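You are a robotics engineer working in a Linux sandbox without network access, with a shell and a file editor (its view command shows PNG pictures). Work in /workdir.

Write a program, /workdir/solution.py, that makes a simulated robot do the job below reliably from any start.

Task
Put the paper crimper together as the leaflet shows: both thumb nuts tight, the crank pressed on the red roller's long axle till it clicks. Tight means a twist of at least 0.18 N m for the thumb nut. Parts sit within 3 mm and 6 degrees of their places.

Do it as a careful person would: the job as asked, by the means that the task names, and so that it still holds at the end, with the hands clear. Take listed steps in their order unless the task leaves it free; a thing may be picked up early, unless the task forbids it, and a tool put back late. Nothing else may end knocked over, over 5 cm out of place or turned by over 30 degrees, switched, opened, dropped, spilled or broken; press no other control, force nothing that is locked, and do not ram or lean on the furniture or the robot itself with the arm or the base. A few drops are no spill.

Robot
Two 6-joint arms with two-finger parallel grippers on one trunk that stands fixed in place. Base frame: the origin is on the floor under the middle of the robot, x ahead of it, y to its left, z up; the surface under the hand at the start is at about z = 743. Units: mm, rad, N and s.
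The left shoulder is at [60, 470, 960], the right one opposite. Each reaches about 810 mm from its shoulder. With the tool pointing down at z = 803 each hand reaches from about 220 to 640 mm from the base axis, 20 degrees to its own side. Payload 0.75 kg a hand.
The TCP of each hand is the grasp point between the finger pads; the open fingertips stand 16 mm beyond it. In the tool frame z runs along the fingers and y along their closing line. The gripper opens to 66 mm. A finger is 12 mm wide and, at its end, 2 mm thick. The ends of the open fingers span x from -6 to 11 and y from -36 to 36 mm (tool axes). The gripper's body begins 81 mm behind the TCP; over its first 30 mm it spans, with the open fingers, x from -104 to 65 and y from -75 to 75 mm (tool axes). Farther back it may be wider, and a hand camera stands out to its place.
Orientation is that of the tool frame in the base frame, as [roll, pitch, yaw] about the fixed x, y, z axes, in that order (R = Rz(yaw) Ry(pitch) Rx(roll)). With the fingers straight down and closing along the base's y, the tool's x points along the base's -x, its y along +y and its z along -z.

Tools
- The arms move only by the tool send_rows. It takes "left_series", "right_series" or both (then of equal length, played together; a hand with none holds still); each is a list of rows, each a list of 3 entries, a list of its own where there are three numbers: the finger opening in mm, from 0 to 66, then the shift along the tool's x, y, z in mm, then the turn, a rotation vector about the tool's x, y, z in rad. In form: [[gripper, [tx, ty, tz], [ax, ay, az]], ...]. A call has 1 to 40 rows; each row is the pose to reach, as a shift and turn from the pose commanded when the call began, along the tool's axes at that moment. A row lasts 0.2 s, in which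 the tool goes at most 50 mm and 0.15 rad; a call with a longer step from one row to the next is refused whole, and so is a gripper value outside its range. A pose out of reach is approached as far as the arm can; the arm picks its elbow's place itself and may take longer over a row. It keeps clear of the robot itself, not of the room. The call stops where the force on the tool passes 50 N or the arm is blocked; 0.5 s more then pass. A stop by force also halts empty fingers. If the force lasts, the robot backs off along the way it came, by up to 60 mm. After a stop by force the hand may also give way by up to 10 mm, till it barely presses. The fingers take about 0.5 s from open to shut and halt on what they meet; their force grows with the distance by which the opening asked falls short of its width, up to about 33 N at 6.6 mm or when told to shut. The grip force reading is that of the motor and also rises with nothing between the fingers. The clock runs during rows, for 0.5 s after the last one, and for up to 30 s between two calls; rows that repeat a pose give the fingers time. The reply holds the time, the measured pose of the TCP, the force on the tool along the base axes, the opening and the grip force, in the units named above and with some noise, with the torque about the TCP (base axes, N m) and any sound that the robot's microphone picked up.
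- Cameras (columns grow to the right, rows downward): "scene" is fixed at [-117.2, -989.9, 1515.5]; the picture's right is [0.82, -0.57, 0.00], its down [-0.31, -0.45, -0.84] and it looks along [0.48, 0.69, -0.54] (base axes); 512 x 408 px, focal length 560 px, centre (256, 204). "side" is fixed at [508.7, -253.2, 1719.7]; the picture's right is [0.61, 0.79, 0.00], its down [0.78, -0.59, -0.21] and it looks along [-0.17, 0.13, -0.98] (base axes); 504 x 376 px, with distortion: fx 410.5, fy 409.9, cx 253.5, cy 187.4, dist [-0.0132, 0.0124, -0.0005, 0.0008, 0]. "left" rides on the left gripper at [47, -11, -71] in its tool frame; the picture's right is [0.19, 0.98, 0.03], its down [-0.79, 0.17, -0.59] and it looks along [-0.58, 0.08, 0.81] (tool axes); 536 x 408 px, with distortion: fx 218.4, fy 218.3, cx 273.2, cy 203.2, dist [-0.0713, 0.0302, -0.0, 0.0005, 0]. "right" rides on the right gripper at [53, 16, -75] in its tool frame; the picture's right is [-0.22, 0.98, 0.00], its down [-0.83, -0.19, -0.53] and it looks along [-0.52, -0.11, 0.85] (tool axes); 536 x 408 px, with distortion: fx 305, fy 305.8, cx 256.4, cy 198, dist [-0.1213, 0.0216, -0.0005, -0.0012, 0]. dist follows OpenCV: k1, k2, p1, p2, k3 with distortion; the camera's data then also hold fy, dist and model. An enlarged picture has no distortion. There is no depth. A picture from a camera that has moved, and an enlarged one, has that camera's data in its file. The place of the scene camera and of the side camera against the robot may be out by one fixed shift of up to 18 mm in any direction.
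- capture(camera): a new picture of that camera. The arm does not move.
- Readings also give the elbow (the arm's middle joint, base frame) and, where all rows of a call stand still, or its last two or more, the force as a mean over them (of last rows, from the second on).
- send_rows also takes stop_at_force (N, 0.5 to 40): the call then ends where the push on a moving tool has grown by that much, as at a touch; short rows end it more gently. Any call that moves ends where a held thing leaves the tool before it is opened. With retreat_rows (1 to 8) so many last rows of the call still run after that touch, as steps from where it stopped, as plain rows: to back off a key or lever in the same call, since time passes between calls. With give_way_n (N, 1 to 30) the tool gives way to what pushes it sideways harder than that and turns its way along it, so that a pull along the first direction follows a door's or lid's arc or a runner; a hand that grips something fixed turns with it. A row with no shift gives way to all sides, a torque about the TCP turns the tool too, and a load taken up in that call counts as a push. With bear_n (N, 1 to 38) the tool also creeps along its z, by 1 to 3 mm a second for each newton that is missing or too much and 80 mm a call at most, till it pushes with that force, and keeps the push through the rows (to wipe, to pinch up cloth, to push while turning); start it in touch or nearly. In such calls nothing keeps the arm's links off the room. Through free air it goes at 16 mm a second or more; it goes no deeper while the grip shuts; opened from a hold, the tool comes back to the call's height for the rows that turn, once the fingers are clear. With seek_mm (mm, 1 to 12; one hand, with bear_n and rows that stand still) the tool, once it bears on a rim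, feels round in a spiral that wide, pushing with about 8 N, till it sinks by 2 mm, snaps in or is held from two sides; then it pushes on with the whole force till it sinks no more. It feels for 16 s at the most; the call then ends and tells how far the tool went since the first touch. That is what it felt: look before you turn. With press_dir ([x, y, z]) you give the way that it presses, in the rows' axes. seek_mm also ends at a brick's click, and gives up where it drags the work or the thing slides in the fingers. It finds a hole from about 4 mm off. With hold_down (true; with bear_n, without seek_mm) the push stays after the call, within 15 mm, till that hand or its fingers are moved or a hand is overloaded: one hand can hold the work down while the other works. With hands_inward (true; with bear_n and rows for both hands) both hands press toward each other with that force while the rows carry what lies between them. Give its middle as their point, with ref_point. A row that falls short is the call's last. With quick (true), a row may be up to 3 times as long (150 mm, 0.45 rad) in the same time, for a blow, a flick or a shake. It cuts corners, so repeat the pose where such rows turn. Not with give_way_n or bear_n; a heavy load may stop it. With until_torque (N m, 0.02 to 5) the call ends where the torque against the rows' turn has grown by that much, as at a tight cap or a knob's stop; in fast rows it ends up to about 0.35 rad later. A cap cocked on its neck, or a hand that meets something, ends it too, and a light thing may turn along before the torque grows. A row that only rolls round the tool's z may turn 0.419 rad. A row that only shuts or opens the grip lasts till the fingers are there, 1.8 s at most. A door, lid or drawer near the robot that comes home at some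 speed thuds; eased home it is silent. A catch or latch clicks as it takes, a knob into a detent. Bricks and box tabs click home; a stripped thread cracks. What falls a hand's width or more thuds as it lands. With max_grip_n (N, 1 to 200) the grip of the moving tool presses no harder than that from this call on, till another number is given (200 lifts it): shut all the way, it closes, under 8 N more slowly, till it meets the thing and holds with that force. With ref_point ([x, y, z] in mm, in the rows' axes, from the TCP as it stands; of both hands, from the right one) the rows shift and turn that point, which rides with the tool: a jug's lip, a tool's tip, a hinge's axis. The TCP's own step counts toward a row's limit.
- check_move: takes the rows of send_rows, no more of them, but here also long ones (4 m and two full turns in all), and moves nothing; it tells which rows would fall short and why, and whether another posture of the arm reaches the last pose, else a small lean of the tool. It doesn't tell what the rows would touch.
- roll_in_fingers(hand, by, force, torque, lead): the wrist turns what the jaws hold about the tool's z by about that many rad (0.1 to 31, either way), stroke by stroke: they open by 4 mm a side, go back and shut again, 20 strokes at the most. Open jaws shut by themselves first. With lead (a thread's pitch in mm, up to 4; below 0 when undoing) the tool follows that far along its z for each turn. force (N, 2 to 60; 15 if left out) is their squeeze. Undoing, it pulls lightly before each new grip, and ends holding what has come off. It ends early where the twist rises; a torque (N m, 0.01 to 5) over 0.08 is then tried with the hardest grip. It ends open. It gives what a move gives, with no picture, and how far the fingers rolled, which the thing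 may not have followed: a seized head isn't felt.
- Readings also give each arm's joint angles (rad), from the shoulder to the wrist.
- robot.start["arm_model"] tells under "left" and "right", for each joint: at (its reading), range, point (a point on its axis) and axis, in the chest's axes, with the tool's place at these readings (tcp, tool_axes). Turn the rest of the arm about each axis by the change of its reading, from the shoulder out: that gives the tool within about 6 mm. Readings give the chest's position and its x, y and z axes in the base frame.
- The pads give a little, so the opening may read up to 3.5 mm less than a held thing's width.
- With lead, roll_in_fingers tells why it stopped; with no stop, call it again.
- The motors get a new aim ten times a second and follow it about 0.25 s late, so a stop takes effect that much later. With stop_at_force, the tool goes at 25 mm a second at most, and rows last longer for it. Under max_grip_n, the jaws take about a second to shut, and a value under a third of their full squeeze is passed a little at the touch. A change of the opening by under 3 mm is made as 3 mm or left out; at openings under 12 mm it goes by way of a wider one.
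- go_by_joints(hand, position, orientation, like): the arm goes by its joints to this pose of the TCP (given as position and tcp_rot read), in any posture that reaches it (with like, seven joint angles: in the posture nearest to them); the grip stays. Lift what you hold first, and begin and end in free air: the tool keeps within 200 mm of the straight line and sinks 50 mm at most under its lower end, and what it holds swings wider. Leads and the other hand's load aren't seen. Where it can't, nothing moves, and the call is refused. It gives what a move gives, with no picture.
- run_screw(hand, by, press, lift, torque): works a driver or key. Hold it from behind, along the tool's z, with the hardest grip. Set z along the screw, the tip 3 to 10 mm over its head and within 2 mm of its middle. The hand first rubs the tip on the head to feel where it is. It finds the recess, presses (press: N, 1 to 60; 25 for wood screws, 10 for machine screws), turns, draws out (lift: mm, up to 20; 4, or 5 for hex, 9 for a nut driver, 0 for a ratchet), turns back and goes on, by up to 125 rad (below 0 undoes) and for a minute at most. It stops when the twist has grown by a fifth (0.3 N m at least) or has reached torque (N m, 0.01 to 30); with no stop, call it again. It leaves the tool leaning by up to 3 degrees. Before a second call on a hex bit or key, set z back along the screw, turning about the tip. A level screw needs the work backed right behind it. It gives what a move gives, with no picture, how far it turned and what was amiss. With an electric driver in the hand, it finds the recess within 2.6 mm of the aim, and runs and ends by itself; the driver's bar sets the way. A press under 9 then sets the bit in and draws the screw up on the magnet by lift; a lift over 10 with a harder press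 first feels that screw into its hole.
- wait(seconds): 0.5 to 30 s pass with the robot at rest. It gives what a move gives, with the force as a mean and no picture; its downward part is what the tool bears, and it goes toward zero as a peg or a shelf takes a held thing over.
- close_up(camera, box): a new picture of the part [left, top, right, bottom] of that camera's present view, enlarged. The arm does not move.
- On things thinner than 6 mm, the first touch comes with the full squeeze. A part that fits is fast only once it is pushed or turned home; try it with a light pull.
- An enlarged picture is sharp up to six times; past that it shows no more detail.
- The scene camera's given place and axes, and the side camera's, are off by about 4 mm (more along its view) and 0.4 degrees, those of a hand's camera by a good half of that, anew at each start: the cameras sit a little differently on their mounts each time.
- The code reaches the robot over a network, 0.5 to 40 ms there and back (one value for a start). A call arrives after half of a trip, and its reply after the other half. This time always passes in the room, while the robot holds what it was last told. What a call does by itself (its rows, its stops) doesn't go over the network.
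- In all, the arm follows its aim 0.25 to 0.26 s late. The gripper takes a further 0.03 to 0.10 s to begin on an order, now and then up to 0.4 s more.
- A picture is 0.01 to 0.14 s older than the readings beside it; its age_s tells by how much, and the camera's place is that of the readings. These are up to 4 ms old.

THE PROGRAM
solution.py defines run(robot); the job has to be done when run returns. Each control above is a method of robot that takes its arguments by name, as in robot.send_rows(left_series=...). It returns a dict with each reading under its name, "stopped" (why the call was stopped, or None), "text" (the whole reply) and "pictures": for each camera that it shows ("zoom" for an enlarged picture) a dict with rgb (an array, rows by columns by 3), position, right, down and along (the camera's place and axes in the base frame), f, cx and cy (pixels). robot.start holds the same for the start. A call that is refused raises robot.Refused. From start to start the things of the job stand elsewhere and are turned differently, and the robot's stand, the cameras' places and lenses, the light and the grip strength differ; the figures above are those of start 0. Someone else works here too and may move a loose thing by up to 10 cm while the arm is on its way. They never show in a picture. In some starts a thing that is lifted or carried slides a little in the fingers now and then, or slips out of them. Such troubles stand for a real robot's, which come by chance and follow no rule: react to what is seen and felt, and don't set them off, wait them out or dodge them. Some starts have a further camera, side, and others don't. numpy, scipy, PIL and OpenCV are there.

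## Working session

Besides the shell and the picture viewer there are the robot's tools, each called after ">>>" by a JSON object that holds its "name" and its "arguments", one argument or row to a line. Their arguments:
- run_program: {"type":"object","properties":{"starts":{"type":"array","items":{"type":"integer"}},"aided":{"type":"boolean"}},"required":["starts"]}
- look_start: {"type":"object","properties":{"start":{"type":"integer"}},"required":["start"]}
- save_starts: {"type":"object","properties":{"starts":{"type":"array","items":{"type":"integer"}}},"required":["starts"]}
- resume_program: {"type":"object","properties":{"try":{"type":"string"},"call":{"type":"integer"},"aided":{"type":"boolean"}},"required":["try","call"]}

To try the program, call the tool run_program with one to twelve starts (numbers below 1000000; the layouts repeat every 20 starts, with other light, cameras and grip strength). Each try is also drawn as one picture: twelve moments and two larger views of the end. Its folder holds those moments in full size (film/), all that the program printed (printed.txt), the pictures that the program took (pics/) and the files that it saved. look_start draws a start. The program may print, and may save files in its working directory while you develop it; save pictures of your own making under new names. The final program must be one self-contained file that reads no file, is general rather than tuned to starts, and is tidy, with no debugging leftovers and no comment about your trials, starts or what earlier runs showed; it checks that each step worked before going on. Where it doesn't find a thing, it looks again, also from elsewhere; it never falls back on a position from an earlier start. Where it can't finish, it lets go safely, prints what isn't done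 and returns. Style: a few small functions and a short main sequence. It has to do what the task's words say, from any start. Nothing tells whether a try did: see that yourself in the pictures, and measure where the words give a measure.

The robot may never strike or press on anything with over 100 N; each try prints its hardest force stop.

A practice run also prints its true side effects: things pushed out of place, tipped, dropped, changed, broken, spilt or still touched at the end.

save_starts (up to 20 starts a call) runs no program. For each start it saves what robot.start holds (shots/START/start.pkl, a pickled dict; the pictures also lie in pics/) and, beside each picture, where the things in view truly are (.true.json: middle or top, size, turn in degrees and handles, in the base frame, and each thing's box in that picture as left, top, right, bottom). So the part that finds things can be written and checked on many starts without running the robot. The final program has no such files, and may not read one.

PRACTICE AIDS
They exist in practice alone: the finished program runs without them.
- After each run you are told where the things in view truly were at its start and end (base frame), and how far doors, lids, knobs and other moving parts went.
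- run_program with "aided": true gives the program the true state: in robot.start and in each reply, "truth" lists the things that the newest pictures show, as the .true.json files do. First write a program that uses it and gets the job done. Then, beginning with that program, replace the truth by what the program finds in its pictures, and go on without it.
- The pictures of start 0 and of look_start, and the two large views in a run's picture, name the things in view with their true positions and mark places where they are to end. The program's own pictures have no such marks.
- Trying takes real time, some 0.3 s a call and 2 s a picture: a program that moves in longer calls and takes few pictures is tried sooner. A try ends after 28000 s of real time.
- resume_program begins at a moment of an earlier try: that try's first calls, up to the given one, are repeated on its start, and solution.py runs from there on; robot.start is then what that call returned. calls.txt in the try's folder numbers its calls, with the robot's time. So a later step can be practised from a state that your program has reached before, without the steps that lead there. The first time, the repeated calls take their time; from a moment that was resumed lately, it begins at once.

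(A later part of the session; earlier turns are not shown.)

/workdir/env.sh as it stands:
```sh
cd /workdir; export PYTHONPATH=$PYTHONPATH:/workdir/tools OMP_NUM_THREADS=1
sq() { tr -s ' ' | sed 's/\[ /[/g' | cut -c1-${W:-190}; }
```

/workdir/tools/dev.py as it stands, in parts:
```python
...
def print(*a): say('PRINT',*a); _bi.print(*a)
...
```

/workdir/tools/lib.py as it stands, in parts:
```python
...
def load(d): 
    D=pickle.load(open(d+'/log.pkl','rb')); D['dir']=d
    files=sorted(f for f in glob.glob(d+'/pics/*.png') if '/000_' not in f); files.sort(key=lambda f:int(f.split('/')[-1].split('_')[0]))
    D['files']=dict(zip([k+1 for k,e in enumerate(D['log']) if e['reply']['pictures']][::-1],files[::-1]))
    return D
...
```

```bash
. /workdir/env.sh; cd /workdir; cat src/e_arm.py src/f_parts.py
```

```text
# -------------------------------------------------------------------------------------------------------- arms

OPEN = 66.0
PLAY = doubt(0.3, 0.002)
# A joint's aim has to lead it: to bear the arm's weight, to overcome friction, and to press with a torque.
WEIGHT = np.array([0, -12, 5, 0, -4, 0]) / 1000
FRICTION = np.array([2.6, 14, 6, 2.6, 3.5, 3.5]) / 1000
STIFFNESS = np.array([80, 400, 300, 100, 150, 8]) * 1000
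FOREARM = Shape([box(BLACK, (-32, 32), (-32, 32), (0, 300))], 10)
ELBOW_ROOM = Shape([lathe(BLACK, 2, ((-280, 90), (-190, 125), (-60, 125), (10, 60)), sides=10)], 15)


class Mishap(Exception):
    """Something didn't go as planned."""


def expect(condition, otherwise):
    if not condition:
        raise Mishap(otherwise)


def pose_from(x, y, z, position):
    return placed(turn(turn_vector(np.c_[x, y, z])), np.array(position))


def camera_reading(picture):
    return pose_from(picture["right"], picture["down"], picture["along"], picture["position"])


class Arm:
    """One arm. Joint angles are the motors' readings; poses are where the hand truly is, as far as that is known."""

    def __init__(self, bench, name):
        robot, belief = bench.robot, bench.belief
        self.bench, self.robot, self.belief, self.name = bench, robot, belief, name
        model = robot.start["arm_model"][name]
        points = np.array([*np.array(model["point"])[[1, 3, 5]], model["tcp"]])
        self.shoulder = points[0] + np.round(robot.start["chest position"])
        self.lengths = norm(np.diff(points, axis=0), axis=1)
        self.offsets = belief.add((0.015, 0.015, 0.025, 0.05, 0.05, 0.05))
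        self.flex = belief.add((0.006, 0.006, 0.006))
        self.base = belief.add((3, 3, 3))
        self.mount_error = belief.add((2.5, 2.5, 2.5, 0.006, 0.006, 0.006))
        self.play = belief.add(np.sqrt(PLAY.diagonal()))
        self.q, self.lead, self.opening, self.gazes, self.haven = np.zeros(6), WEIGHT, OPEN, [], None
        self.read(robot.start)
        self.aim, self.lens = self.q, robot.start["pictures"][name]
        self.mount = inv(self.links(self.q)[-1]) @ camera_reading(self.lens)
        self.home = self.solve(shift(self.shoulder + (240, 0, 110)) @ turn(np.pi * Y))

    def links(self, q):
        """The poses of elbow and tool."""
        upper, fore, hand = self.lengths
        elbow = shift(self.shoulder) @ turn(q[0] * Z) @ turn(q[1] * Y) @ shift(upper * Z) @ turn(q[2] * Y)
        return elbow, elbow @ shift(fore * Z) @ turn(q[3] * Z) @ turn(q[4] * Y) @ shift(hand * Z) @ turn(q[5] * Z)

    def solve(self, tool):
        """The joint angles for a tool pose, or for a stack of them."""
        upper, fore, hand = self.lengths
        wrist = tool[..., :3, 3] - hand * tool[..., :3, 2] - self.shoulder
        bend = np.arccos(np.clip(((wrist ** 2).sum(-1) - upper ** 2 - fore ** 2) / (2 * upper * fore), -1, 1))
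        pitch = np.arccos(unit(wrist)[..., 2]) + np.arctan2(upper * np.sin(bend), fore + upper * np.cos(bend))
        out = unit(wrist * (1, 1, 0))
        along, side = np.sin(pitch)[..., None] * out + np.cos(pitch)[..., None] * Z, np.cross(Z, out)
        R = np.stack([np.cross(side, along), side, along], -2) @ tool[..., :3, :3]
        return np.stack([heading(out), pitch - bend, bend, heading(R[..., 2]), np.arccos(np.clip(R[..., 2, 2], -1, 1)),
                         heading(R[..., 2, :] * (-1, 1, 1))], -1)

    def joint_errors(self, q):
        loads = np.sin([q[1], q[1] + q[2], q[1] + q[2] + q[4]]) * self.belief.x[self.flex]
        return self.belief.x[self.offsets] + (0, loads[0], loads[1], 0, loads[2], 0)

    def pose(self, q=None):
        q, x = self.q if q is None else q, self.belief.x
        return nudged(shift(x[self.base]) @ self.links(q + self.joint_errors(q))[-1], x[self.play])

    def angles(self, pose):
        q = self.solve(nudged(shift(-self.belief.x[self.base]) @ pose, -self.belief.x[self.play]))
        return q - self.joint_errors(q - self.joint_errors(q))

    def strain(self, tools):
        """How awkward each of these tool poses is; infinite where the arm can't take it."""
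        waist, lean, bend, twist, pitch, roll = np.moveaxis(self.solve(tools) - self.belief.x[self.offsets], -1, 0)
        tilt = np.arccos(np.clip(-tools[..., 2, 2], -1, 1))
        able = (abs(waist) < 2) & (abs(lean) < 1.45) & (bend > 0.4) & (bend < 2.5) & (abs(twist) < 1.25) & (tilt < 0.9)
        able &= (pitch > 0.3) & (pitch < np.where(abs(roll) > 2.1, 1.65, 2.05)) & (abs(roll) < 2.85)
        singular = (np.maximum(0.85 - bend, 0) / 0.3) ** 2 + (np.maximum(0.55 - pitch, 0) / 0.2) ** 2
        return np.where(able, (tilt / 0.5) ** 2 + singular + (roll / 2.9) ** 4, np.inf)

    def eye(self):
        """The camera's pose in the tool's axes."""
        return nudged(self.mount, self.belief.x[self.mount_error])

    def camera(self):
        return self.pose() @ self.eye()

    def hand(self, width):
        return hand_shape(round(width), tuple(gap(np.eye(4), self.mount)))

    def bodies(self, tool, width):
        return [(self.hand(width), tool), (FOREARM, self.links(self.solve(tool))[0])]

    def note(self, tool):
        q = self.solve(tool)
        self.belief.fade(self.play, np.exp(-norm(q - self.q) / 0.7), PLAY)
        self.q = q

    def read(self, reply):
        roll, pitch, yaw = reply[self.name + "_tcp_rot"]
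        self.note(shift(reply[self.name + "_position"]) @ turn(yaw * Z) @ turn(pitch * Y) @ turn(roll * X))
        self.width, self.posture = reply[self.name + "_gripper_width"], reply[self.name + "_joint angles"]
        self.twist = -self.links(self.q)[-1][:3, 2] @ reply[self.name + "_moment"]

    def zoom(self, points):
        """A close-up that takes in these points, given in the camera's axes."""
        size, (k1, k2, *_) = np.array(self.lens["rgb"].shape[1::-1]), self.lens.get("dist", (0, 0))
        flat = points[:, :2] / np.maximum(points[:, 2:], 1)
        r2 = np.minimum((flat ** 2).sum(1, keepdims=True), 2)
        pixels = np.clip((self.lens["cx"], self.lens["cy"]) + self.lens["f"] * flat * (1 + k1 * r2 + k2 * r2 ** 2), 0, size)
        half = size * max((np.ptp(pixels, axis=0) / size).max(), 1 / 6) / 2
        middle = np.clip((pixels.min(0) + pixels.max(0)) / 2, half, size - half)
        corners = np.r_[middle - half, middle + half].round().astype(int).tolist()
        picture = self.robot.close_up(camera=self.name, box=corners)["pictures"]["zoom"]
        self.note(camera_reading(picture) @ inv(self.mount))
        return View(picture)

    def send(self, aims, **options):
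        """Plays a list of joint aims as rows; tells whether one of the options ended them early."""
        for first in range(0, len(aims), 40):
            back = inv(self.links(self.aim)[-1])
            steps = [back @ self.links(q)[-1] for q in aims[first:first + 40]]
            rows = [[float(self.opening), T[:3, 3].tolist(), turn_vector(T).tolist()] for T in steps]
            reply = self.bench.read(self.robot.send_rows(**{self.name + "_series": rows}, **options))
            stop = reply["stopped"] or ("out of reach" if "out of reach" in reply["text"] else None)
            self.aim = aims[first + len(rows) - 1]
            if stop or "seek_mm" in options:
                for arm in self, self.bench.other(self):
                    arm.anchor(arm.q)
            if stop and (not options or "left the tool" in stop):
                raise Mishap(f"the {self.name} arm stopped: {stop}")
            if stop:
                return True
        return False

    def rows_between(self, start, end, pace=1.0):
        """Joint aims from start to end, short enough for one row each."""
        tools = [self.links(q)[-1] for q in np.linspace(start, end, 6)]
        steps = np.array([gap(A, B) for A, B in zip(tools, tools[1:])])
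        count = 5 * max(norm(steps[:, :3], axis=1).max() / 44, norm(steps[:, 3:], axis=1).max() / 0.14) / pace
        return list(np.linspace(start, end, int(count) + 2)[1:])

    def learn_lead(self, start, senses):
        """Learns from a free move, which took the joints from start in these senses, how far their aims have to lead."""
        gain = np.interp(norm(self.q - start), (0, 0.1), (0.33, 0.6))
        self.lead = self.lead + gain * (self.aim - self.q - self.lead - FRICTION * senses)

    def move(self, *stops, pace=1.0):
        """Goes through free air by way of these joint angles."""
        start = [self.q, *stops][-2]
        senses = np.tanh((stops[-1] - start) / 0.0005)
        aims = [self.aim] + [q + self.lead + FRICTION * senses for q in stops]
        rows = [q for a, b in zip(aims, aims[1:]) for q in self.rows_between(a, b, pace)]
        self.send(rows[:-1] + self.rows_between([self.aim, *rows][-2], rows[-1], 0.4))
        self.learn_lead(start, senses)

    def glide(self, pose, pace=0.2, free=True):
        """Goes straight to a pose."""
        now, start = self.pose(), self.q
        way = gap(now, pose)
        count = int(max(norm(way[:3]) / 44, norm(way[3:]) / 0.14) / pace) + 1
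        path = np.unwrap([self.angles(nudged(now, way * share)) for share in np.linspace(0, 1, count + 1)], axis=0)
        senses = np.tanh(np.gradient(path, axis=0) * count / 0.0005)
        aims = path + self.lead + FRICTION * senses
        self.send(self.rows_between(self.aim, aims[0]) + list(aims[1:]))
        if free:
            self.learn_lead(start, senses[-1])

    def settle(self, pose, across, along, axis=Z):
        """Glides to a pose again and again, till the hand is that near it across and along the axis."""
        for _ in range(6):
            miss = (self.pose() - pose)[:3, 3]
            if abs(miss @ axis) < along and norm(np.cross(miss, axis)) < across:
                break
            self.glide(pose)

    def press(self, force):
        """Presses with that force on what the hand touches."""
        slopes = [(self.pose(self.q + 1e-4 * joint) - self.pose())[:3, 3] / 1e-4 for joint in np.eye(6)]
        torques = np.dot(slopes, force)
        aim = self.q + self.lead + torques / STIFFNESS + FRICTION * np.tanh(torques / 1000)
        self.send(self.rows_between(self.aim, aim, 0.2))

    def roll(self, angle, step=0.4, **options):
        turns = np.linspace(0, angle, int(abs(angle) / step) + 2)[1:]
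        return self.send([self.aim + (0, 0, 0, 0, 0, a) for a in turns], **options)

    def grip(self, opening):
        self.opening = opening
        self.send([self.aim] * 2)

    def anchor(self, q):
        """Gives an absolute command close by. After it the aim is known again, which any arm's stop shifts."""
        self.aim = self.q
        tool = self.links(q + self.lead)[-1]
        angles = [np.arctan2(tool[2, 1], tool[2, 2]), -np.arcsin(tool[2, 0]), heading(tool[:3, 0])]
        with suppress(self.robot.Refused):
            self.bench.read(self.robot.go_by_joints(hand=self.name, position=tool[:3, 3].tolist(),
                                                    orientation=np.array(angles).tolist(), like=list(self.posture)))
            self.aim = q + self.lead
# ------------------------------------------------------------------------------------------------------- parts


@dataclass(eq=False)
class Kind:
    """What is known about a sort of part, at the kit's nominal size."""
    shape: Shape
    paint: int                  # It is spotted by a patch of this paint,
    patch: float                # of this radius,
    heart: tuple = (0, 0, 0)    # about this point.
    faces: tuple = (Z,)         # It lies with one of these directions up,
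    yaws: tuple = (0,)          # and looks different at each of these yaws.
    spin: int = None            # It is round about this axis.
    trust: float = 0.3          # Its model's edges count this much,
    proof: float = 0.56         # and to know it, this share of them has to be met.
    holds: tuple = ()           # It is gripped at a point, along a closing line, over a width, at a toll,
    depth: float = 6            # with the fingertips this far past the point.
    seats: tuple = ()           # It belongs at one of these poses in the frame,
    way: tuple = (0, 0, 1)      # comes in from this side
    entry: float = 0            # and first meets the frame this far from its seat,
    ends: tuple = (0,)          # at these places along its x.
    leans: tuple = ((0,), (0,))  # There the hand has room with these slopes along the frame's x and y.


def turned(pose, axis, count):
    return [pose @ turn(angle * axis) for angle in around(count)]


def round_holds(places, width, count, most):
    """Holds on a cylinder about x, with closing lines up to most steps off the level."""
    return [((x, 0, 0), turn(2 * np.pi * k / count * X)[:3, 1], width, abs(x - places[0]) / 10)
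            for x in places for k in range(-most, most + 1)]


BOTH_ENDS = (-UPRIGHT_X, UPRIGHT_X)
ROUGH = 4.0  # The toll of a hold that serves to carry a part but not to fit it.
FRAME = Kind(frame_shape(), TEAL, 45, (0, 0, 30), yaws=around(24), trust=1,
             holds=[((0, -34.4, 62), Y, 31.3, 0)] + [((x, 0, 66), Y, 36.6, 5) for x in BOTH_ENDS])
RED_ROLLER = Kind(roller_shape(RED, 94), RED, 18, yaws=around(24), spin=0, trust=0.15,
                  holds=round_holds((0, -12, 12), 30, 30, 3), depth=5, seats=turned(shift(RED_Z * Z), X, 30),
                  entry=POST_TOP + 4 - RED_Z, ends=BOTH_ENDS, leans=((-0.2, 0, 0.2), (0.45,)))
YELLOW_ROLLER = Kind(roller_shape(YELLOW, 74.6), YELLOW, 18, yaws=around(12, np.pi), spin=0, trust=0.15,
                     holds=round_holds((0,), 30, 30, 3), depth=7,
                     seats=[T for end in turned(shift(YELLOW_Z * Z), Z, 2) for T in turned(end, X, 30)],
                     entry=POST_TOP + 4 - YELLOW_Z, ends=BOTH_ENDS, leans=((-0.36, 0, 0.36), (-0.2, 0.2)))
BLOCK = Kind(block_shape(), BRASS, 11, faces=(Z, X, Y, -Z, -X, -Y), yaws=around(16), trust=0.7, proof=0.64,
             holds=[((0, 0, 8), X, 18.5, 0), ((0, 0, 0), Z, 24.4, 0), ((6, 0, 3), Y, 17.7, ROUGH), ((-6, 0, 3), Y, 17.7, ROUGH),
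                    ((0, 0, 3), unit(Y + X), 25, 1.5 * ROUGH), ((0, 0, 3), unit(Y - X), 25, 1.5 * ROUGH)],
             seats=turned(shift(UPRIGHT_X, 0, POST_TOP - 12.15), Z, 2), entry=24.4, leans=((0,), (-0.5, 0, 0.5)))
BRIDGE = Kind(bridge_shape(), TEAL, 25, yaws=around(16, np.pi), proof=0.64,
              holds=[((x, 0, z), turn(tilt * X + yaw * Z)[:3, 1], 40 + 18 * abs(yaw), np.abs([x, z, tilt, yaw]) @ (0.05, 0.4, 14, 10))
                     for x in (0, -14, 14) for z in (0, 3.5) for tilt in (0, -0.13, 0.13) for yaw in (0, -0.45, 0.45)], depth=7,
              seats=turned(shift((POST_TOP + 4.1) * Z), Z, 2), entry=STUD_TOP - POST_TOP, ends=BOTH_ENDS, leans=((-0.5, 0, 0.5), (0,)))
NUT = Kind(nut_shape(), BLACK, 13, faces=(Z, -Z, X), yaws=around(8), spin=2,
           holds=[((0, 0, z), turn(angle * Z)[:3, 0], 26, toll) for z, toll in ((2, 0), (-1.5, 2)) for angle in around(6, np.pi)],
           seats=turned(shift(UPRIGHT_X, STUD_Y, BRIDGE_TOP + THREAD + 7), Z, 12), entry=STUD_TOP - BRIDGE_TOP - THREAD)
CRANK = Kind(crank_shape(), ORANGE, 11, (26, 34, 0), (Z, -Z), around(16), trust=0.2,
             holds=round_holds((-4.5,), 18, 24, 2) + [((22, 34, 0), Y, 18, ROUGH)], depth=4.5,
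             seats=turned(shift(88, 0, RED_Z), X, 24),
             way=(1, 0, 0), entry=16.5, leans=((0.58,), (-0.3, 0, 0.3)))


class Part:
    """A piece of the kit. Its pose is estimated against what bears it: the board, a hand or the frame."""

    def __init__(self, belief, board, name, kind):
        self.belief, self.name, self.kind, self.shape = belief, name, kind, kind.shape
        self.error = belief.add(np.zeros(6))
        self.found, self.bearer, self.offset = False, board, np.eye(4)
        self.setbacks = 0  # So often no way to its seat was found.

    def pose(self):
        return self.bearer.pose() @ nudged(self.offset, self.belief.x[self.error])

    def assume(self, bearer, pose, spread):
        self.found, self.bearer, self.offset = True, bearer, inv(bearer.pose()) @ pose
        self.belief.fade(self.error, 0, spread)

    def loosen(self, spread):
        self.belief.P[self.error, self.error] += spread

    def pass_to(self, bearer, spread):
        offset = inv(bearer.pose()) @ self.pose()
        self.belief.replace(self.error, lambda: gap(offset, inv(bearer.pose()) @ self.pose()))
        self.bearer, self.offset = bearer, offset
        self.loosen(spread)


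# ------------------------------------------------------------------------------------------------------- board

CELL = 2.5
GRID = np.moveaxis(np.mgrid[100:850:CELL, -750:750:CELL, 0:1], 0, -1)[:, :, 0]
STAND = Shape([box(BLACK, (-100, 172), (-650, 650), (600, 835))], 30)
TABLE = Shape([box(BLACK, (0, 1000), (-900, 900), (-100, 0))], 300)
LEAFLET = Shape([(WHITE, np.array([(x + 0.65 * z, y, z) for x in (20, 300) for y in (-380, 380) for z in (45, 275)]))], 15)


def cells(points):
    """The column and row of the grid under each point."""
    return ((points - GRID[0, 0]) / CELL)[..., 1::-1]


def lookup(chart, points):
    column, row = np.moveaxis(cells(points).round().astype(int), -1, 0)
    return chart[np.clip(row, 0, len(chart) - 1), np.clip(column, 0, len(chart.T) - 1)]


class Board:
    """The purple board: its height, its outline and where it is bare. The leaflet leans behind its far edge."""

    def __init__(self, belief):
        self.belief, self.height = belief, belief.add((8,))
        self.bare = np.zeros(GRID.shape[:2], bool)
        self.inside = np.zeros(GRID.shape[:2])
        self.far_edge = shift(440 * X)
        self.snags = np.zeros((0, 3))  # Here fingertips have come down on something.

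    def pose(self):
        return shift(0, 0, 750 + self.belief.x[self.height])

    def walls(self):
        return [(STAND, np.eye(4)), (LEAFLET, self.pose() @ self.far_edge)]

    def note(self, above, visible):
        """Takes in a picture that is laid out on the grid."""
        r, g, b = np.moveaxis(above.logs, 2, 0)
        purple = visible & (b - g > 0.15) & (b - r > 0) & (r - g > -0.25 * (b - g))
        self.bare |= ndimage.binary_erosion(purple)
        patches, count = ndimage.label(ndimage.binary_dilation(ndimage.binary_opening(self.bare, iterations=3), iterations=2))
        if count:
            largest = patches == np.bincount(patches[patches > 0]).argmax()
            corners = cv2.boxPoints(cv2.minAreaRect(np.float32(GRID[largest][:, :2]))).astype(float)
            yaw = (heading(corners[1] - corners[0]) + np.pi / 4) % (np.pi / 2) - np.pi / 4
            middle = shift(corners.mean(0), 0) @ turn(yaw * Z)
            half = abs(carry(inv(middle), np.r_[corners[0], 0]))
            self.inside = (half - abs(carry(inv(middle), GRID)))[..., :2].min(-1)
            if half[0] > 140 and half[1] > 250:
                self.far_edge = middle @ shift(half[0] * X)
```

```bash
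. /workdir/env.sh; cd /workdir; cat src/g_bench.py src/h_moving.py; cat exp/t33.py exp/t35.py tools/off.py
```

```text
# ------------------------------------------------------------------------------------------------------- bench


class Bench:
    """All that is known about the work place."""

    def __init__(self, robot):
        self.robot, self.belief, self.sounds = robot, Belief(), []
        self.arms = [Arm(self, name) for name in ("left", "right")]
        self.size, self.board = self.belief.add((0.025,)), Board(self.belief)
        kinds = {"frame": FRAME, "red roller": RED_ROLLER, "yellow roller": YELLOW_ROLLER, "bridge": BRIDGE, "crank": CRANK,
                 "first block": BLOCK, "second block": BLOCK, "first nut": NUT, "second nut": NUT}
        self.parts = [Part(self.belief, self.board, *item) for item in kinds.items()]
        self.frame, self.red, self.yellow, self.bridge, self.crank = self.parts[:5]
        self.blocks, self.nuts = self.parts[5:7], self.parts[7:]

    def read(self, reply):
        for arm in self.arms:
            arm.read(reply)
        self.sounds += re.findall("snap|pop", str(reply.get("heard")))
        return reply

    def other(self, arm):
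        return self.arms[arm is self.arms[0]]

    def held_by(self, arm):
        return [part for part in self.parts if part.bearer is arm]

    def arm_for(self, point):
        """The nearest arm with an empty hand."""
        return min(self.arms, key=lambda arm: (len(self.held_by(arm)), norm(point - arm.shoulder)))

    def scale(self):
        return 0.96 + self.belief.x[self.size][0]

    def sized(self, pose):
        return pose @ np.diag([self.scale()] * 3 + [1])

    def heart(self, part):
        return carry(self.sized(part.pose()), np.array(part.kind.heart))

    def seen_from(self, arm, pose):
        """A pose in the camera's axes, measured in the kit's own millimetres."""
        T = inv(arm.camera()) @ pose
        return placed(T, T[:3, 3] / self.scale())

    def bodies(self, *but):
        parts = [(part.shape, self.sized(part.pose())) for part in self.parts if part.found and part not in but]
        return parts + [body for arm in self.arms if arm not in but for body in arm.bodies(arm.pose(), arm.width)]

    def cover(self, arm, *but):
        """A test of which points, as seen_from gives them, lie behind something."""
        camera, bodies = self.sized(arm.camera()), self.bodies(*but)
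        return lambda points: behind(bodies, camera[:3, 3], carry(camera, points))

    def free_room(self, part, overhang=0):
        """How far each cell of the grid is from the board's edge and from anything on it but this part."""
        def footprint(other):
            return cv2.convexHull(np.int32(cells(carry(self.sized(other.pose()), other.shape.corners)).round()))
        free = np.uint8(self.board.bare | (self.board.inside < 12))
        if part.bearer is self.board:
            cv2.polylines(cv2.fillConvexPoly(free, footprint(part), 1), [footprint(part)], True, 1, 7)
        for other in self.parts:
            if other.found and other.bearer is self.board and other is not part:
                cv2.fillConvexPoly(free, footprint(other), 0)
        return CELL * ndimage.distance_transform_edt(free & (self.board.inside > -overhang))

    def take_in(self, relative, found, expected, spread, trust=1.0):
        """Learns from a fit of the pose relative() that began with this expectation."""
        values, axes = np.linalg.eigh(found.information)
        weights = axes.T[values > 1e-4] * np.sqrt(values[values > 1e-4, None])
        pull = np.linalg.pinv(weights.T) @ np.linalg.solve(spread, gap(expected, found.pose))
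        self.belief.learn(lambda: trust ** 0.5 * (weights @ gap(found.pose, relative()) - pull))

    def calibrate(self, arm):
        """Learns from the fingertips how the camera sits on its hand; tells whether they showed well enough."""
        def relative():
            return inv(arm.eye())
        tips = Shape(finger_solids(arm.width, (FINGERTIP, (-24, (-16.2, 15.9), (4.0, 19.8)))), 1.0)
        expected, spread = relative(), self.belief.spread(relative)
        view = arm.zoom(carry(expected, box(BLACK, (-15, 20), (-45, 45), (-12, 22))[1]))
        found = fit(view, tips, expected, expected, spread, lambda points: carry(arm.eye(), points)[:, 2] < -18, 10)
        if found.met > 0.6:
            found.information = inv(inv(found.information) + doubt(0.2, 0.006))
            self.take_in(relative, found, expected, spread)
        return found.met > 0.6

    def track(self, arm, part):
        """Measures a part near where it is believed to be. Tells whether it is there, or None if that doesn't show."""
        def relative():
            return self.seen_from(arm, part.pose())
        expected, tight, hidden = relative(), self.belief.spread(relative), self.cover(arm, part)
        slack = level_doubt(part.pose(), 4, 1, 0.1, 0.01) if part.bearer is self.board else doubt(3, 0.08)
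        blur, px = np.sqrt(np.trace(tight[:3, :3]) / 3), 1 / norm(expected[:3, 3])
        corners = carry(expected, part.shape.corners)
        view = arm.zoom(np.vstack([corners + (2 * blur + 10) * side for side in (X, -X, Y, -Y)]))
        px *= view.f
        starts = [(expected, 0.6 * blur + 0.4), (expected, 0.6 * blur + 1.6)]
        starts += [(T, 1.5) for T in slide(view, part.shape, part.kind.paint, [expected], hidden, (2.5 * blur + 8) * px)]
        fits = [fit(view, part.shape, T, expected, tight + slack, hidden, width * px) for T, width in starts]
        found = fits[np.argmax([found.met - 0.04 * k for k, found in enumerate(fits)])]
        if found.met < 0.48 or found.shown < 0.08:
            return False if fits[0].shown > 0.15 and fits[0].met < 0.34 else None
        if part.kind.spin is not None:
            found.information[3 + part.kind.spin] = found.information[:, 3 + part.kind.spin] = 0
        off, information = gap(expected, found.pose), part.kind.trust * found.information
        if off @ np.linalg.solve(np.eye(6) + information @ tight, information @ off) > 25:
            part.loosen(slack + np.outer(off, off))
        self.take_in(relative, found, expected, tight + slack, part.kind.trust)
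        return True

    def rate(self, arm, part, poses, left_out=lambda points: False):
        """How well the picture shows the part at each of these poses; some of its points may be left out."""
        seen, hidden = [self.seen_from(arm, T) for T in poses], self.cover(arm, part)
        view = arm.zoom(np.vstack([carry(T, 1.1 * part.shape.corners) for T in seen]))
        return [fit(view, part.shape, T, T, doubt(1.5, 0.02), lambda p: hidden(p) | left_out(carry(inv(T), p)),
                    1.5 * view.f / T[2, 3]).met for T in seen]

    def orient(self, arm, part):
        """Finds out which way round a part lies that looks nearly the same after half a turn; tells whether that showed."""
        poses = turned(part.pose(), Z, 2)
        kept, reverse = self.rate(arm, part, poses, lambda points: part.shape.distances(points * (-1, -1, 1)).min(1) < 1)
        if reverse > max(kept + 0.3, 0.58):
            part.assume(part.bearer, poses[1], level_doubt(poses[1], 3, 0.5, 0.03, 0.003))
            return True
        return kept > max(reverse + 0.3, 0.58 if part is self.frame else 0.4)

    def examine(self, arm, part, point):
        """The best fit of a part that lies in any way with its heart near the point."""
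        kind, camera, hidden = part.kind, arm.camera(), self.cover(arm, part)
        middle = self.seen_from(arm, shift(point))[:3, 3]
        span = norm(part.shape.corners - kind.heart, axis=1).max()
        view = arm.zoom(middle + (1.2 * span + 15) * np.array([X, -X, Y, -Y]))
        px, starts = view.f / middle[2], [self.seen_from(arm, part.pose())] if part.found else []
        for face, reach in itertools.product(kind.faces[:4], (max(0.5 * span, 10), 2.5)[:1 + part.found]):
            lying = [shift(point) @ turn(yaw * Z) @ face_up(face) for yaw in kind.yaws]
            poses = [self.seen_from(arm, T) @ shift(-np.array(kind.heart)) for T in lying]
            poses = poses[:1] if kind.spin is not None and face[kind.spin] else poses
            starts += slide(view, part.shape, kind.paint, poses, hidden, px * reach)[:len(poses) // 4 + 1]
        tilt = 0.25 if self.aloft(part, point) else 0.03
        fits = [fit(view, part.shape, T, T, level_doubt(camera @ T, 15, 10, 0.3, tilt), hidden, 0.05 * span * px + 1)
                for T in starts]
        fits = [found for found in fits if found.met and has_paint(view, found.edge, kind.paint)]
        return max(fits, key=lambda found: found.met + 0.02 * ((camera @ found.pose)[2, 2] > 0.7),
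                   default=SimpleNamespace(met=0))

    def aloft(self, part, points):
        """At which of these points the part would lie on the frame."""
        within = (abs(carry(inv(self.sized(self.frame.pose())), points)) < FRAME.shape.corners.max(0) + 3)[..., :2].all(-1)
        return within & (self.frame.found and part is not self.frame)

    def adopt(self, arm, part, found):
        """Takes a part to lie as that fit shows it. The bridge may lie on rests; what is beside the board lies lower."""
        pose = arm.camera() @ placed(found.pose, found.pose[:3, 3] * self.scale())
        if self.aloft(part, pose[:3, 3]):
            height, tilt = 20, 0.2
        else:
            flat = part is self.frame or part is not self.bridge and lookup(self.board.inside, pose[:3, 3]) > 15
            pose, (height, tilt) = self.resting(part, pose), (0.3, 0.003) if flat else (6, 0.04)
        part.assume(self.board, pose, level_doubt(pose, 50, height, 0.5, tilt))
        self.take_in(lambda: self.seen_from(arm, part.pose()), found, found.pose, np.eye(6), 0.2 * part.kind.trust)

    def resting(self, part, pose):
        """The nearest pose in which the part lies flat on the board."""
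        face = max(part.kind.faces, key=lambda face: pose[2, :3] @ face)
        pose = placed(swing(pose[:3, :3] @ face, Z) @ pose, pose[:3, 3])
        pose[2, 3] = self.board.pose()[2, 3] - self.scale() * (part.shape.corners @ face).min()
        return pose

    def lay(self, part):
        """Takes a part to have been let go on the board."""
        pose = self.resting(part, part.pose())
        part.assume(self.board, pose, level_doubt(pose, 3, 0.3, 0.06, 0.003))
# ------------------------------------------------------------------------------------------- moving and looking


def room(arm, tool, width, scene, load=()):
    """The room round an arm at that tool pose, and round its load (shapes with their poses against the tool)."""
    bodies = arm.bodies(tool, width) + [(shape, tool @ pose) for shape, pose in load]
    return min(clearance(body, scene) for body in bodies)


def route(bench, arm, goal):
    """The least room on the way to goal, and the joint angles to go by: raised as far as it takes to pass clear."""
    held = bench.held_by(arm)
    load = [(part.shape, inv(arm.pose()) @ bench.sized(part.pose())) for part in held]
    scene = bench.bodies(arm, *held) + bench.board.walls() + [(TABLE, bench.board.pose())]
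    width, best = max(arm.width, arm.opening), (-np.inf, None)
    for rises in sorted(itertools.product((0, 0.1, 0.22, 0.4), repeat=2), key=sum):
        stops = [q + rise * np.array([0, -1, 0, 0, 0.7, 0]) for q, rise in zip((arm.q, goal), rises)]
        stops = [np.minimum(q, (9, 9, 9, 9, max(end[4], 1.6), 9)) for q, end in zip(stops, (arm.q, goal))]
        path = [q for a, b in zip([arm.q] + stops, stops + [goal]) for q in arm.rows_between(a, b, 0.5)]
        tools, least = [arm.pose(q) for q in [arm.q] + path], FAR
        for tool in tools:
            from_ends = min(norm(gap(tool, end) * (1, 1, 1, 100, 100, 100)) for end in (tools[0], tools[-1]))
            least = min(least, room(arm, tool, width, scene, load) + max(0, 12 - 0.3 * from_ends))
            if least <= best[0] + 1:
                break
        else:
            best = least, [q for q, rise in zip(stops, rises) if rise] + [goal]
        if best[0] > 17:
            break
    return best


def travel(bench, arm, pose, alone=True):
    """Takes the hand through free air to a pose, its haven for the work that follows; as a rule with the other arm parked."""
    if alone:
        park(bench, bench.other(arm))
    arm.haven = None
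    arm.move(*route(bench, arm, arm.angles(pose))[1], pace=0.7 if bench.held_by(arm) else 1)
    arm.haven = pose


def park(bench, *arms):
    """Takes arms home, the one with the clearer way first."""
    away = [arm for arm in arms if norm(arm.q - arm.home) > 0.1]
    for arm in sorted(away, key=lambda arm: len(away) > 1 and -route(bench, arm, arm.home)[0]):
        arm.haven = None
        arm.move(*route(bench, arm, arm.home)[1])
        arm.anchor(arm.home)


def viewpoints(arm, target, distance):
    """Lines of sight to a target, as poses, and for each the tool poses that look along it past the fingertips."""
    eye = arm.mount[:3, 3]
    lens = inv(placed(swing(Z, unit(np.array([-28, -eye[1], 100]))), eye))
    sights = np.array([shift(target) @ turn(side * Z) @ turn((np.pi - slant) * Y) @ shift(-(distance + more) * Z)
                       for more in (0, 70, 160, 300) for slant in (0.1, 0.35, 0.6, 0.85, 1.1) for side in around(12)])
    return sights, sights[:, None] @ np.array(turned(np.eye(4), Z, 12)) @ lens


def gaze(bench, arm, points, distance, slant, *but, busy=()):
    """Brings a camera to where it sees the points well, about at that slant, in another way than it looked lately.

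    The other arm is parked, unless busy lists tool poses at which it is to work meanwhile.
    """
    other, offsets = bench.other(arm), points - points.mean(0)
    sights, tools = viewpoints(arm, points.mean(0), distance)
    things = bench.bodies(*bench.arms, *but) + bench.board.walls() + [(other.hand(other.width), tool) for tool in busy[:1]]
    costs = 5 * np.array([behind(things, eye, points).mean() for eye in sights[:, :3, 3]])
    costs += 4 * (np.arccos(-sights[:, 2, 2]) - slant) ** 2 + norm(sights[:, :3, 3] - points.mean(0), axis=1) / 120
    costs += 1.5 * ((sights[:, :3, 2] @ offsets.T) ** 2).sum(1) / (offsets ** 2).sum()
    costs = costs[:, None] + 0.4 * arm.strain(tools)
    for earlier in arm.gazes[-4:]:
        near = np.exp(-(norm(tools[..., :3, 3] - earlier[:3, 3], axis=-1) / (0.5 * distance)) ** 2)
        costs += near * (1.2 + 0.8 * tools[..., :3, 0] @ earlier[:3, 0]) * (0.3 if busy else 1)
    floor = bench.board.pose() @ shift((15 if bench.frame.found else 150) * Z)
    scene = bench.bodies(*bench.arms) + bench.board.walls() + [(TABLE, floor)]
    scene += [body for tool in busy for body in [(ELBOW_ROOM, tool), *other.bodies(tool, OPEN)]]

    def suits(tool):
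        return room(arm, tool, OPEN, scene) >= FAR and (not busy or route(bench, arm, arm.angles(tool))[0] > 17)
    arm.opening = OPEN
    arm.gazes.append(cheapest(tools, costs, suits, "place to look from"))
    travel(bench, arm, arm.gazes[-1], alone=not busy)


def cheapest(options, costs, suits, what):
    for k in zip(*np.unravel_index(np.argsort(costs, None), costs.shape)):
        if np.isfinite(costs[k]) and suits(options[k]):
            return options[k]
    raise Mishap(f"there is no {what}")


def look_at(bench, part, arm=None):
    """Looks at a part from a new side; tells whether it is about where it is believed to be."""
    arm = arm or bench.arm_for(part.pose()[:3, 3])
    points = carry(bench.sized(part.pose()), part.shape.dots[::8])
    gaze(bench, arm, points, 150 + 0.8 * part.shape.radius, 0.5 if part is bench.frame else 0.85, part)
    return bench.track(arm, part)


def scan(bench, arm, parts, heights, keen, spurned):
    """Takes in a camera's whole view: the bare board, and the parts that are missing. Higher up, they lie on the frame."""
    view = arm.zoom(np.array([[-9, -9, 1], [9, 9, 1]]))

    def visible(among):
        found = among & view.holds(view.pixels(seen)) & (unit(arm.camera()[:3, 3] - points)[..., 2] > 0.72)
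        found[found] = ~bench.cover(arm)(seen[found])
        return found
    for height in heights:
        points = carry(bench.board.pose(), GRID + height * Z)
        seen = carry(inv(bench.sized(arm.camera())), points)
        above = View({"rgb": sample(view.rgb, view.pixels(seen)) - 15, "f": 1, "cx": 0, "cy": 0})
        if height == heights[0]:
            bench.board.note(above, visible(True))
        zone = bench.board.inside > (-150 if keen else -50) if height == heights[0] else bench.aloft(None, points)
        zone &= np.all([norm((points - point)[..., :2], axis=-1) > 20 for point in spurned], axis=0)
        tried = set()
        for part in [part for part in parts if not part.found]:
            allowed = ndimage.binary_erosion(visible(zone), iterations=2)
            for cell in spots(above, part.kind.paint, part.kind.patch / CELL, allowed, 3) if allowed.any() else ():
                if not part.found and (part.kind, cell) not in tried:
                    tried.add((part.kind, cell))
                    found = bench.examine(arm, part, points[cell])
                    if found.met > part.kind.proof - 0.06 * keen and found.shown > 0.65 - 0.2 * keen:
                        bench.adopt(arm, part, found)


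def search(bench, parts, first=(), least_views=0, heights=(6,), spurned=()):
    """Looks over the board, beginning at the first points, until these parts are found, but not at the spurned points."""
    lookouts = [(x, side * y) for side in (1, -1) for x, y in ((330, 330), (500, 300), (500, 80), (330, 80))]
    for k, point in enumerate([*first, *lookouts * 3]):
        if k >= least_views and all(part.found for part in parts):
            return
        target = carry(bench.board.pose(), np.r_[point[:2], 0])
        arm = bench.arm_for(target)
        gaze(bench, arm, target + 40 * np.array([X, -X, Y, -Y]), 340, 0.2)
        scan(bench, arm, parts, heights, k >= len(first) + len(lookouts), spurned)
    raise Mishap("not found: " + ", ".join(part.name for part in parts if not part.found))


def survey(bench):
    """Finds all parts, and learns each arm's errors by looking at the frame from several sides."""
    park(bench, *bench.arms)
    calibrated = {arm: bench.calibrate(arm) for arm in bench.arms}
    search(bench, [bench.frame], [(420, -60), (420, -280), (420, 60)])
    for arm in sorted(bench.arms, key=lambda arm: norm(arm.shoulder - bench.frame.pose()[:3, 3])):
        for _ in range(3):
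            look_at(bench, bench.frame, arm)
            calibrated[arm] = calibrated[arm] or bench.calibrate(arm)
    bench.board.bare[:] = False
    search(bench, bench.parts, least_views=8)
import sys; sys.path+=['/workdir/tools']
from lib import *
r,s,a,b=map(int,sys.argv[1:5]); name=sys.argv[5] if len(sys.argv)>5 else 'frame'
D=pickle.load(open(f'/workdir/runs/{r:03d}_start{s}/log.pkl','rb'))
for i,e in enumerate(D['log'][a-1:b],a):
    m=e.get('move')
    if not m: continue
    n=m['arm']; R=e['reply']; T=m['parts'][name][0]; G=inv(T)@m['tool']
    print(i,n[0],'w',R[n+'_gripper_width'],'F',np.round(R[n+'_force']).astype(int),'M',np.round(R[n+'_moment'],1),'part',T[:3,3].round().astype(int),round(np.degrees(heading(T[:3,0]))),'tool',G[:3,3].round().astype(int),G[:3,2].round(1))
import sys; sys.path+=['/workdir/tools']
from off import *
import lib
b=bench_from('/workdir/runs/023_start178/snap_at_redroller.pkl')
cv2.imwrite('/workdir/view/b.png',cv2.resize(board_picture(b),None,fx=2,fy=2))
for p in [b.red,b.yellow,*b.blocks,b.bridge,*b.nuts,b.crank]:
    F=np.array([b.frame.pose(),b.board.pose()@shift(398,-210,0)@turn(np.radians(122)*Z)])
    print(p.name,fitting_cost(b,F,p),blocking_cost(b,F,p))
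b.frame.assume(b.board,F[1],doubt(1,.01))
print(b.red.pose())
try: plan(b,b.red)
except Mishap as e: print(e)
P=free_places(b,b.red); print(np.unique(P[:,:2,3].round(),axis=0).tolist())
im=cv2.resize(board_picture(b,[(b.red.shape,T) for T in P]),None,fx=2,fy=2); cv2.imwrite('/workdir/view/a.png',np.vstack([cv2.imread('/workdir/view/b.png')[:400],im[:400]]))
from lib import *
import zlib
def bench_from(path):
    S=pickle.loads(zlib.decompress(open(path,'rb').read())); robot=SimpleNamespace(start=S['start'])
    b=Bench(robot); own=[b.board]+b.arms+b.parts; b.belief.x,b.belief.P=S['x'],S['P']
    for a,v in zip(b.arms,S['arms']): vars(a).update(v)
    for p,(k,o,f,*r) in zip(b.parts,S['parts']): p.bearer,p.offset,p.found=own[k],o,f
    vars(b.board).update(S['board']); b.left,b.right=b.arms; return b
def board_picture(b,extra=()):
    im=np.zeros(GRID.shape[:2]+(3,),np.uint8); im[b.board.inside>0]=(60,60,60); im[b.board.bare]=(160,90,120)
    for col,bodies in (((0,255,0),b.bodies(*b.arms)),((0,200,255),extra)):
        for shape,pose in bodies: cv2.polylines(im,[cv2.convexHull(np.int32(cells(carry(pose,shape.corners)).round()))],True,col)
    return np.ascontiguousarray(im[30:250,60:540][::-1,::-1])
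```

```bash
. /workdir/env.sh; cd /workdir; ls runs/029_start198 | head -30; W=170 tools/lg 29 198 | grep -v "track\|fit " | head -80
```

```text
calls.txt
film
film.png
log.pkl
log.txt
pics
printed.txt
snap_at_firstblock.pkl
snap_at_redroller.pkl
snap_at_yellowroller.pkl
solution.py
[5] saw other met 0.89 shown 0.47 chi 0 off [-0.2 0.7 -1.3 -0.1 0. 0.2]
[6] saw other met 0.85 shown 0.49 chi 0 off [0. -0.8 0.4 -0.1 -0. 0.]
[9] examine frame [542. -285. 756.] 0.25 0.35
[10] examine frame [500. 52. 756.] 0.16 0.96
[11] examine frame [500. -102. 756.] 0.76 0.97
[11] saw frame met 0.76 shown 0.97 chi 3 off [0. -0. 12.4 -1. -2.7 -0.]
[13] saw frame met 0.74 shown 1.00 chi 1 off [1.4 1.4 -0.4 -0.2 -1.1 -0.2]
[15] saw frame met 0.69 shown 1.00 chi 5 off [1.3 1. 1.4 0. -0.4 0.1]
[17] saw frame met 0.75 shown 1.00 chi 2 off [1. 1. -0.4 0.1 -0. -0.2]
[21] saw frame met 0.77 shown 1.00 chi 2 off [0.4 -19. -8.3 -3.3 -0.8 0.1]
[23] saw frame met 0.77 shown 0.98 chi 2 off [2. -1.5 1.2 -0.3 -0.6 -0.2]
[25] saw frame met 0.77 shown 1.00 chi 1 off [1. -0.9 0.3 0.1 0. -0.1]
[28] examine red roller [442. 172. 760.] 0.68 0.81
[28] saw red roller met 0.68 shown 0.81 chi 0 off [0. 0. 1.8 0.2 3.2 0.]
[29] examine yellow roller [495. 178. 760.] 0.00 0.00
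[30] examine yellow roller [465. 408. 760.] 0.22 1.00
[31] examine yellow roller [510. 398. 760.] 0.22 1.00
[32] examine crank [488. 185. 760.] 0.41 0.16
[33] examine first block [488. 185. 760.] 0.33 0.62
[34] examine first nut [480. 182. 760.] 0.00 0.00
[37] examine yellow roller [572. 212. 760.] 0.71 1.00
[37] saw yellow roller met 0.71 shown 1.00 chi 0 off [0. 0. 4.6 -1.3 3.6 0.]
[38] examine first block [628. 210. 760.] 0.23 0.74
[39] examine first block [345. 298. 760.] 0.20 1.00
[40] examine first nut [338. 298. 760.] 0.00 0.00
[41] examine first nut [618. 180. 760.] 0.30 1.00
[44] examine crank [578. -5. 760.] 0.13 1.00
[45] examine crank [620. 25. 760.] 0.21 0.70
[46] examine crank [308. 88. 760.] 0.26 1.00
[47] examine first block [578. -5. 760.] 0.76 1.00
[47] saw block met 0.76 shown 1.00 chi 1 off [0. -0. -3.8 0.6 -0.2 -0.]
[48] examine second block [622. 25. 760.] 0.75 1.00
[48] saw block met 0.75 shown 1.00 chi 1 off [0. 0. -2.6 -0.7 -0.6 -0.]
[49] examine first nut [290. 15. 760.] 0.26 1.00
[50] examine first nut [615. 165. 760.] 0.45 1.00
[51] examine first nut [300. 52. 760.] 0.20 1.00
[54] examine first nut [382. -18. 760.] 0.82 1.00
[54] saw nut met 0.82 shown 1.00 chi 0 off [0. -0. 7.1 0.4 0.1 0.]
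[59] examine bridge [548. -340. 760.] 0.46 0.76
[60] examine crank [510. -322. 760.] 0.00 0.00
[61] examine crank [238. -232. 760.] 0.20 0.18
[62] examine crank [212. -380. 760.] 0.27 0.29
[63] examine second nut [218. -330. 760.] 0.34 1.00
[64] examine second nut [518. -338. 760.] 0.31 1.00
[65] examine second nut [515. -308. 760.] 0.27 1.00
[68] examine bridge [542. -345. 760.] 0.83 0.70
[68] saw bridge met 0.83 shown 0.70 chi 1 off [-0. -0. 12. -0.4 -3.3 0.]
[69] examine crank [562. -242. 760.] 0.00 0.00
[70] examine second nut [555. -252. 760.] 0.63 0.34
[71] examine second nut [568. -340. 760.] 0.61 0.29
[74] examine crank [510. -322. 760.] 0.00 0.00
[75] examine second nut [510. -312. 760.] 0.29 0.53
[76] examine second nut [515. -122. 760.] 0.16 0.29
[77] examine second nut [518. -210. 760.] 0.16 0.97
[80] examine crank [285. -2. 760.] 0.22 1.00
[81] examine crank [258. -160. 760.] 0.24 0.41
[82] examine second nut [330. -112. 760.] 0.65 1.00
[82] saw nut met 0.65 shown 1.00 chi 0 off [0. -0. 5.5 0.2 -0.4 -0.]
[89] examine crank [628. 212. 760.] 0.81 0.50
[89] saw crank met 0.81 shown 0.50 chi 1 off [-0. 0. -7. 1. -2.1 0.]
[89] SNAP at_redroller 89
[89] SLIDE [470. -31.] -88 to [400. -212.] 120 19
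[93] saw frame met 0.68 shown 0.80 chi 2 off [-0.2 -0. -0.7 0. -0.1 -0.1]
[94] glide [0.6 -0.4 -1.7 -0.4 0.2 -0.2] [0. -1. 2.]
[95] saw frame met 0.78 shown 0.68 chi 2 off [-0.3 0.2 -0.5 0.2 0.2 0.]
[96] glide [-0.6 -0.1 -1.3 -0.1 -0.1 0.1] [1. 1. 3.]
[97] glide [0.1 0.7 0.9 0.2 -0. 0.] [-3. -4. 2.]
[98] glide [0.2 0.2 -0.9 0.1 0. -0.1] [-0. -1. 2.]
[99] grip 30.8
[100] glide [5.7 -5.7 -1.4 -0.3 -0.7 2.5] [-6. -11. 2.]
[101] glide [-5.3 3. -2.3 -0.3 0.3 0.6] [1. 0. -7.]
[104] glide [-1.2 -1.1 -3.2 -0.5 0.5 -0.] [3. 4. -3.]
[105] glide [-1. -1.3 -4.3 -0.3 0.4 -0.] [8. 8. -3.]
[106] glide [1.3 -1. -1.5 -0.1 0.1 -0.1] [2. 2. -4.]
[106] SLID [457. -34.] -119
[108] saw frame met 0.69 shown 1.00 chi 7 off [-3.8 0.7 0.1 0.1 -0.1 8.2]
[109] rate frame [71 9]
[111] SLIDE [458. -33.] -111 to [400. 62.] -15 9
[115] saw frame met 0.75 shown 0.91 chi 1 off [-0.5 -0.5 0.1 0. 0. -0.]
[116] glide [-1. 1.1 -4.1 0.5 0.3 -0.3] [1. -1. 2.]
```

```bash
. /workdir/env.sh; cd /workdir; ls shots | head -30; python - <<'E'
import json,glob,numpy as np
for s in range(20):
    f=sorted(glob.glob(f'/workdir/shots/{s}/pics/*scene*.true.json'))
    if not f: print(s,'none'); continue
    D=json.load(open(f[0]))
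    if s==0: print(str(D)[:600])
E
```

```text
0
1
10
11
12
13
14
15
16
17
18
19
2
3
4
5
6
7
8
9
{'time_s': 0.0, 'things': [{'name': 'crimper frame', 'centre': [386.0, -377.0, 817.0], 'size': [154.0, 96.0, 130.0], 'yaw': 109.0, 'tilt': 0, 'foot_top_z': [752.0, 881.0], 'box': [235, 254, 329, 349]}, {'name': 'red fluted roller', 'centre': [386.0, 82.0, 767.0], 'size': [29.0, 29.0, 162.0], 'yaw': 1.0, 'tilt': 90, 'foot_top_z': [752.0, 781.0], 'box': [156, 187, 184, 222]}, {'name': 'yellow fluted roller', 'centre': [473.0, 81.0, 766.0], 'size': [29.0, 29.0, 144.0], 'yaw': 46.0, 'tilt': 90, 'foot_top_z': [752.0, 781.0], 'box': [173, 186, 229, 202]}, {'name': 'bearing block', 'centre': [556.0, 
```

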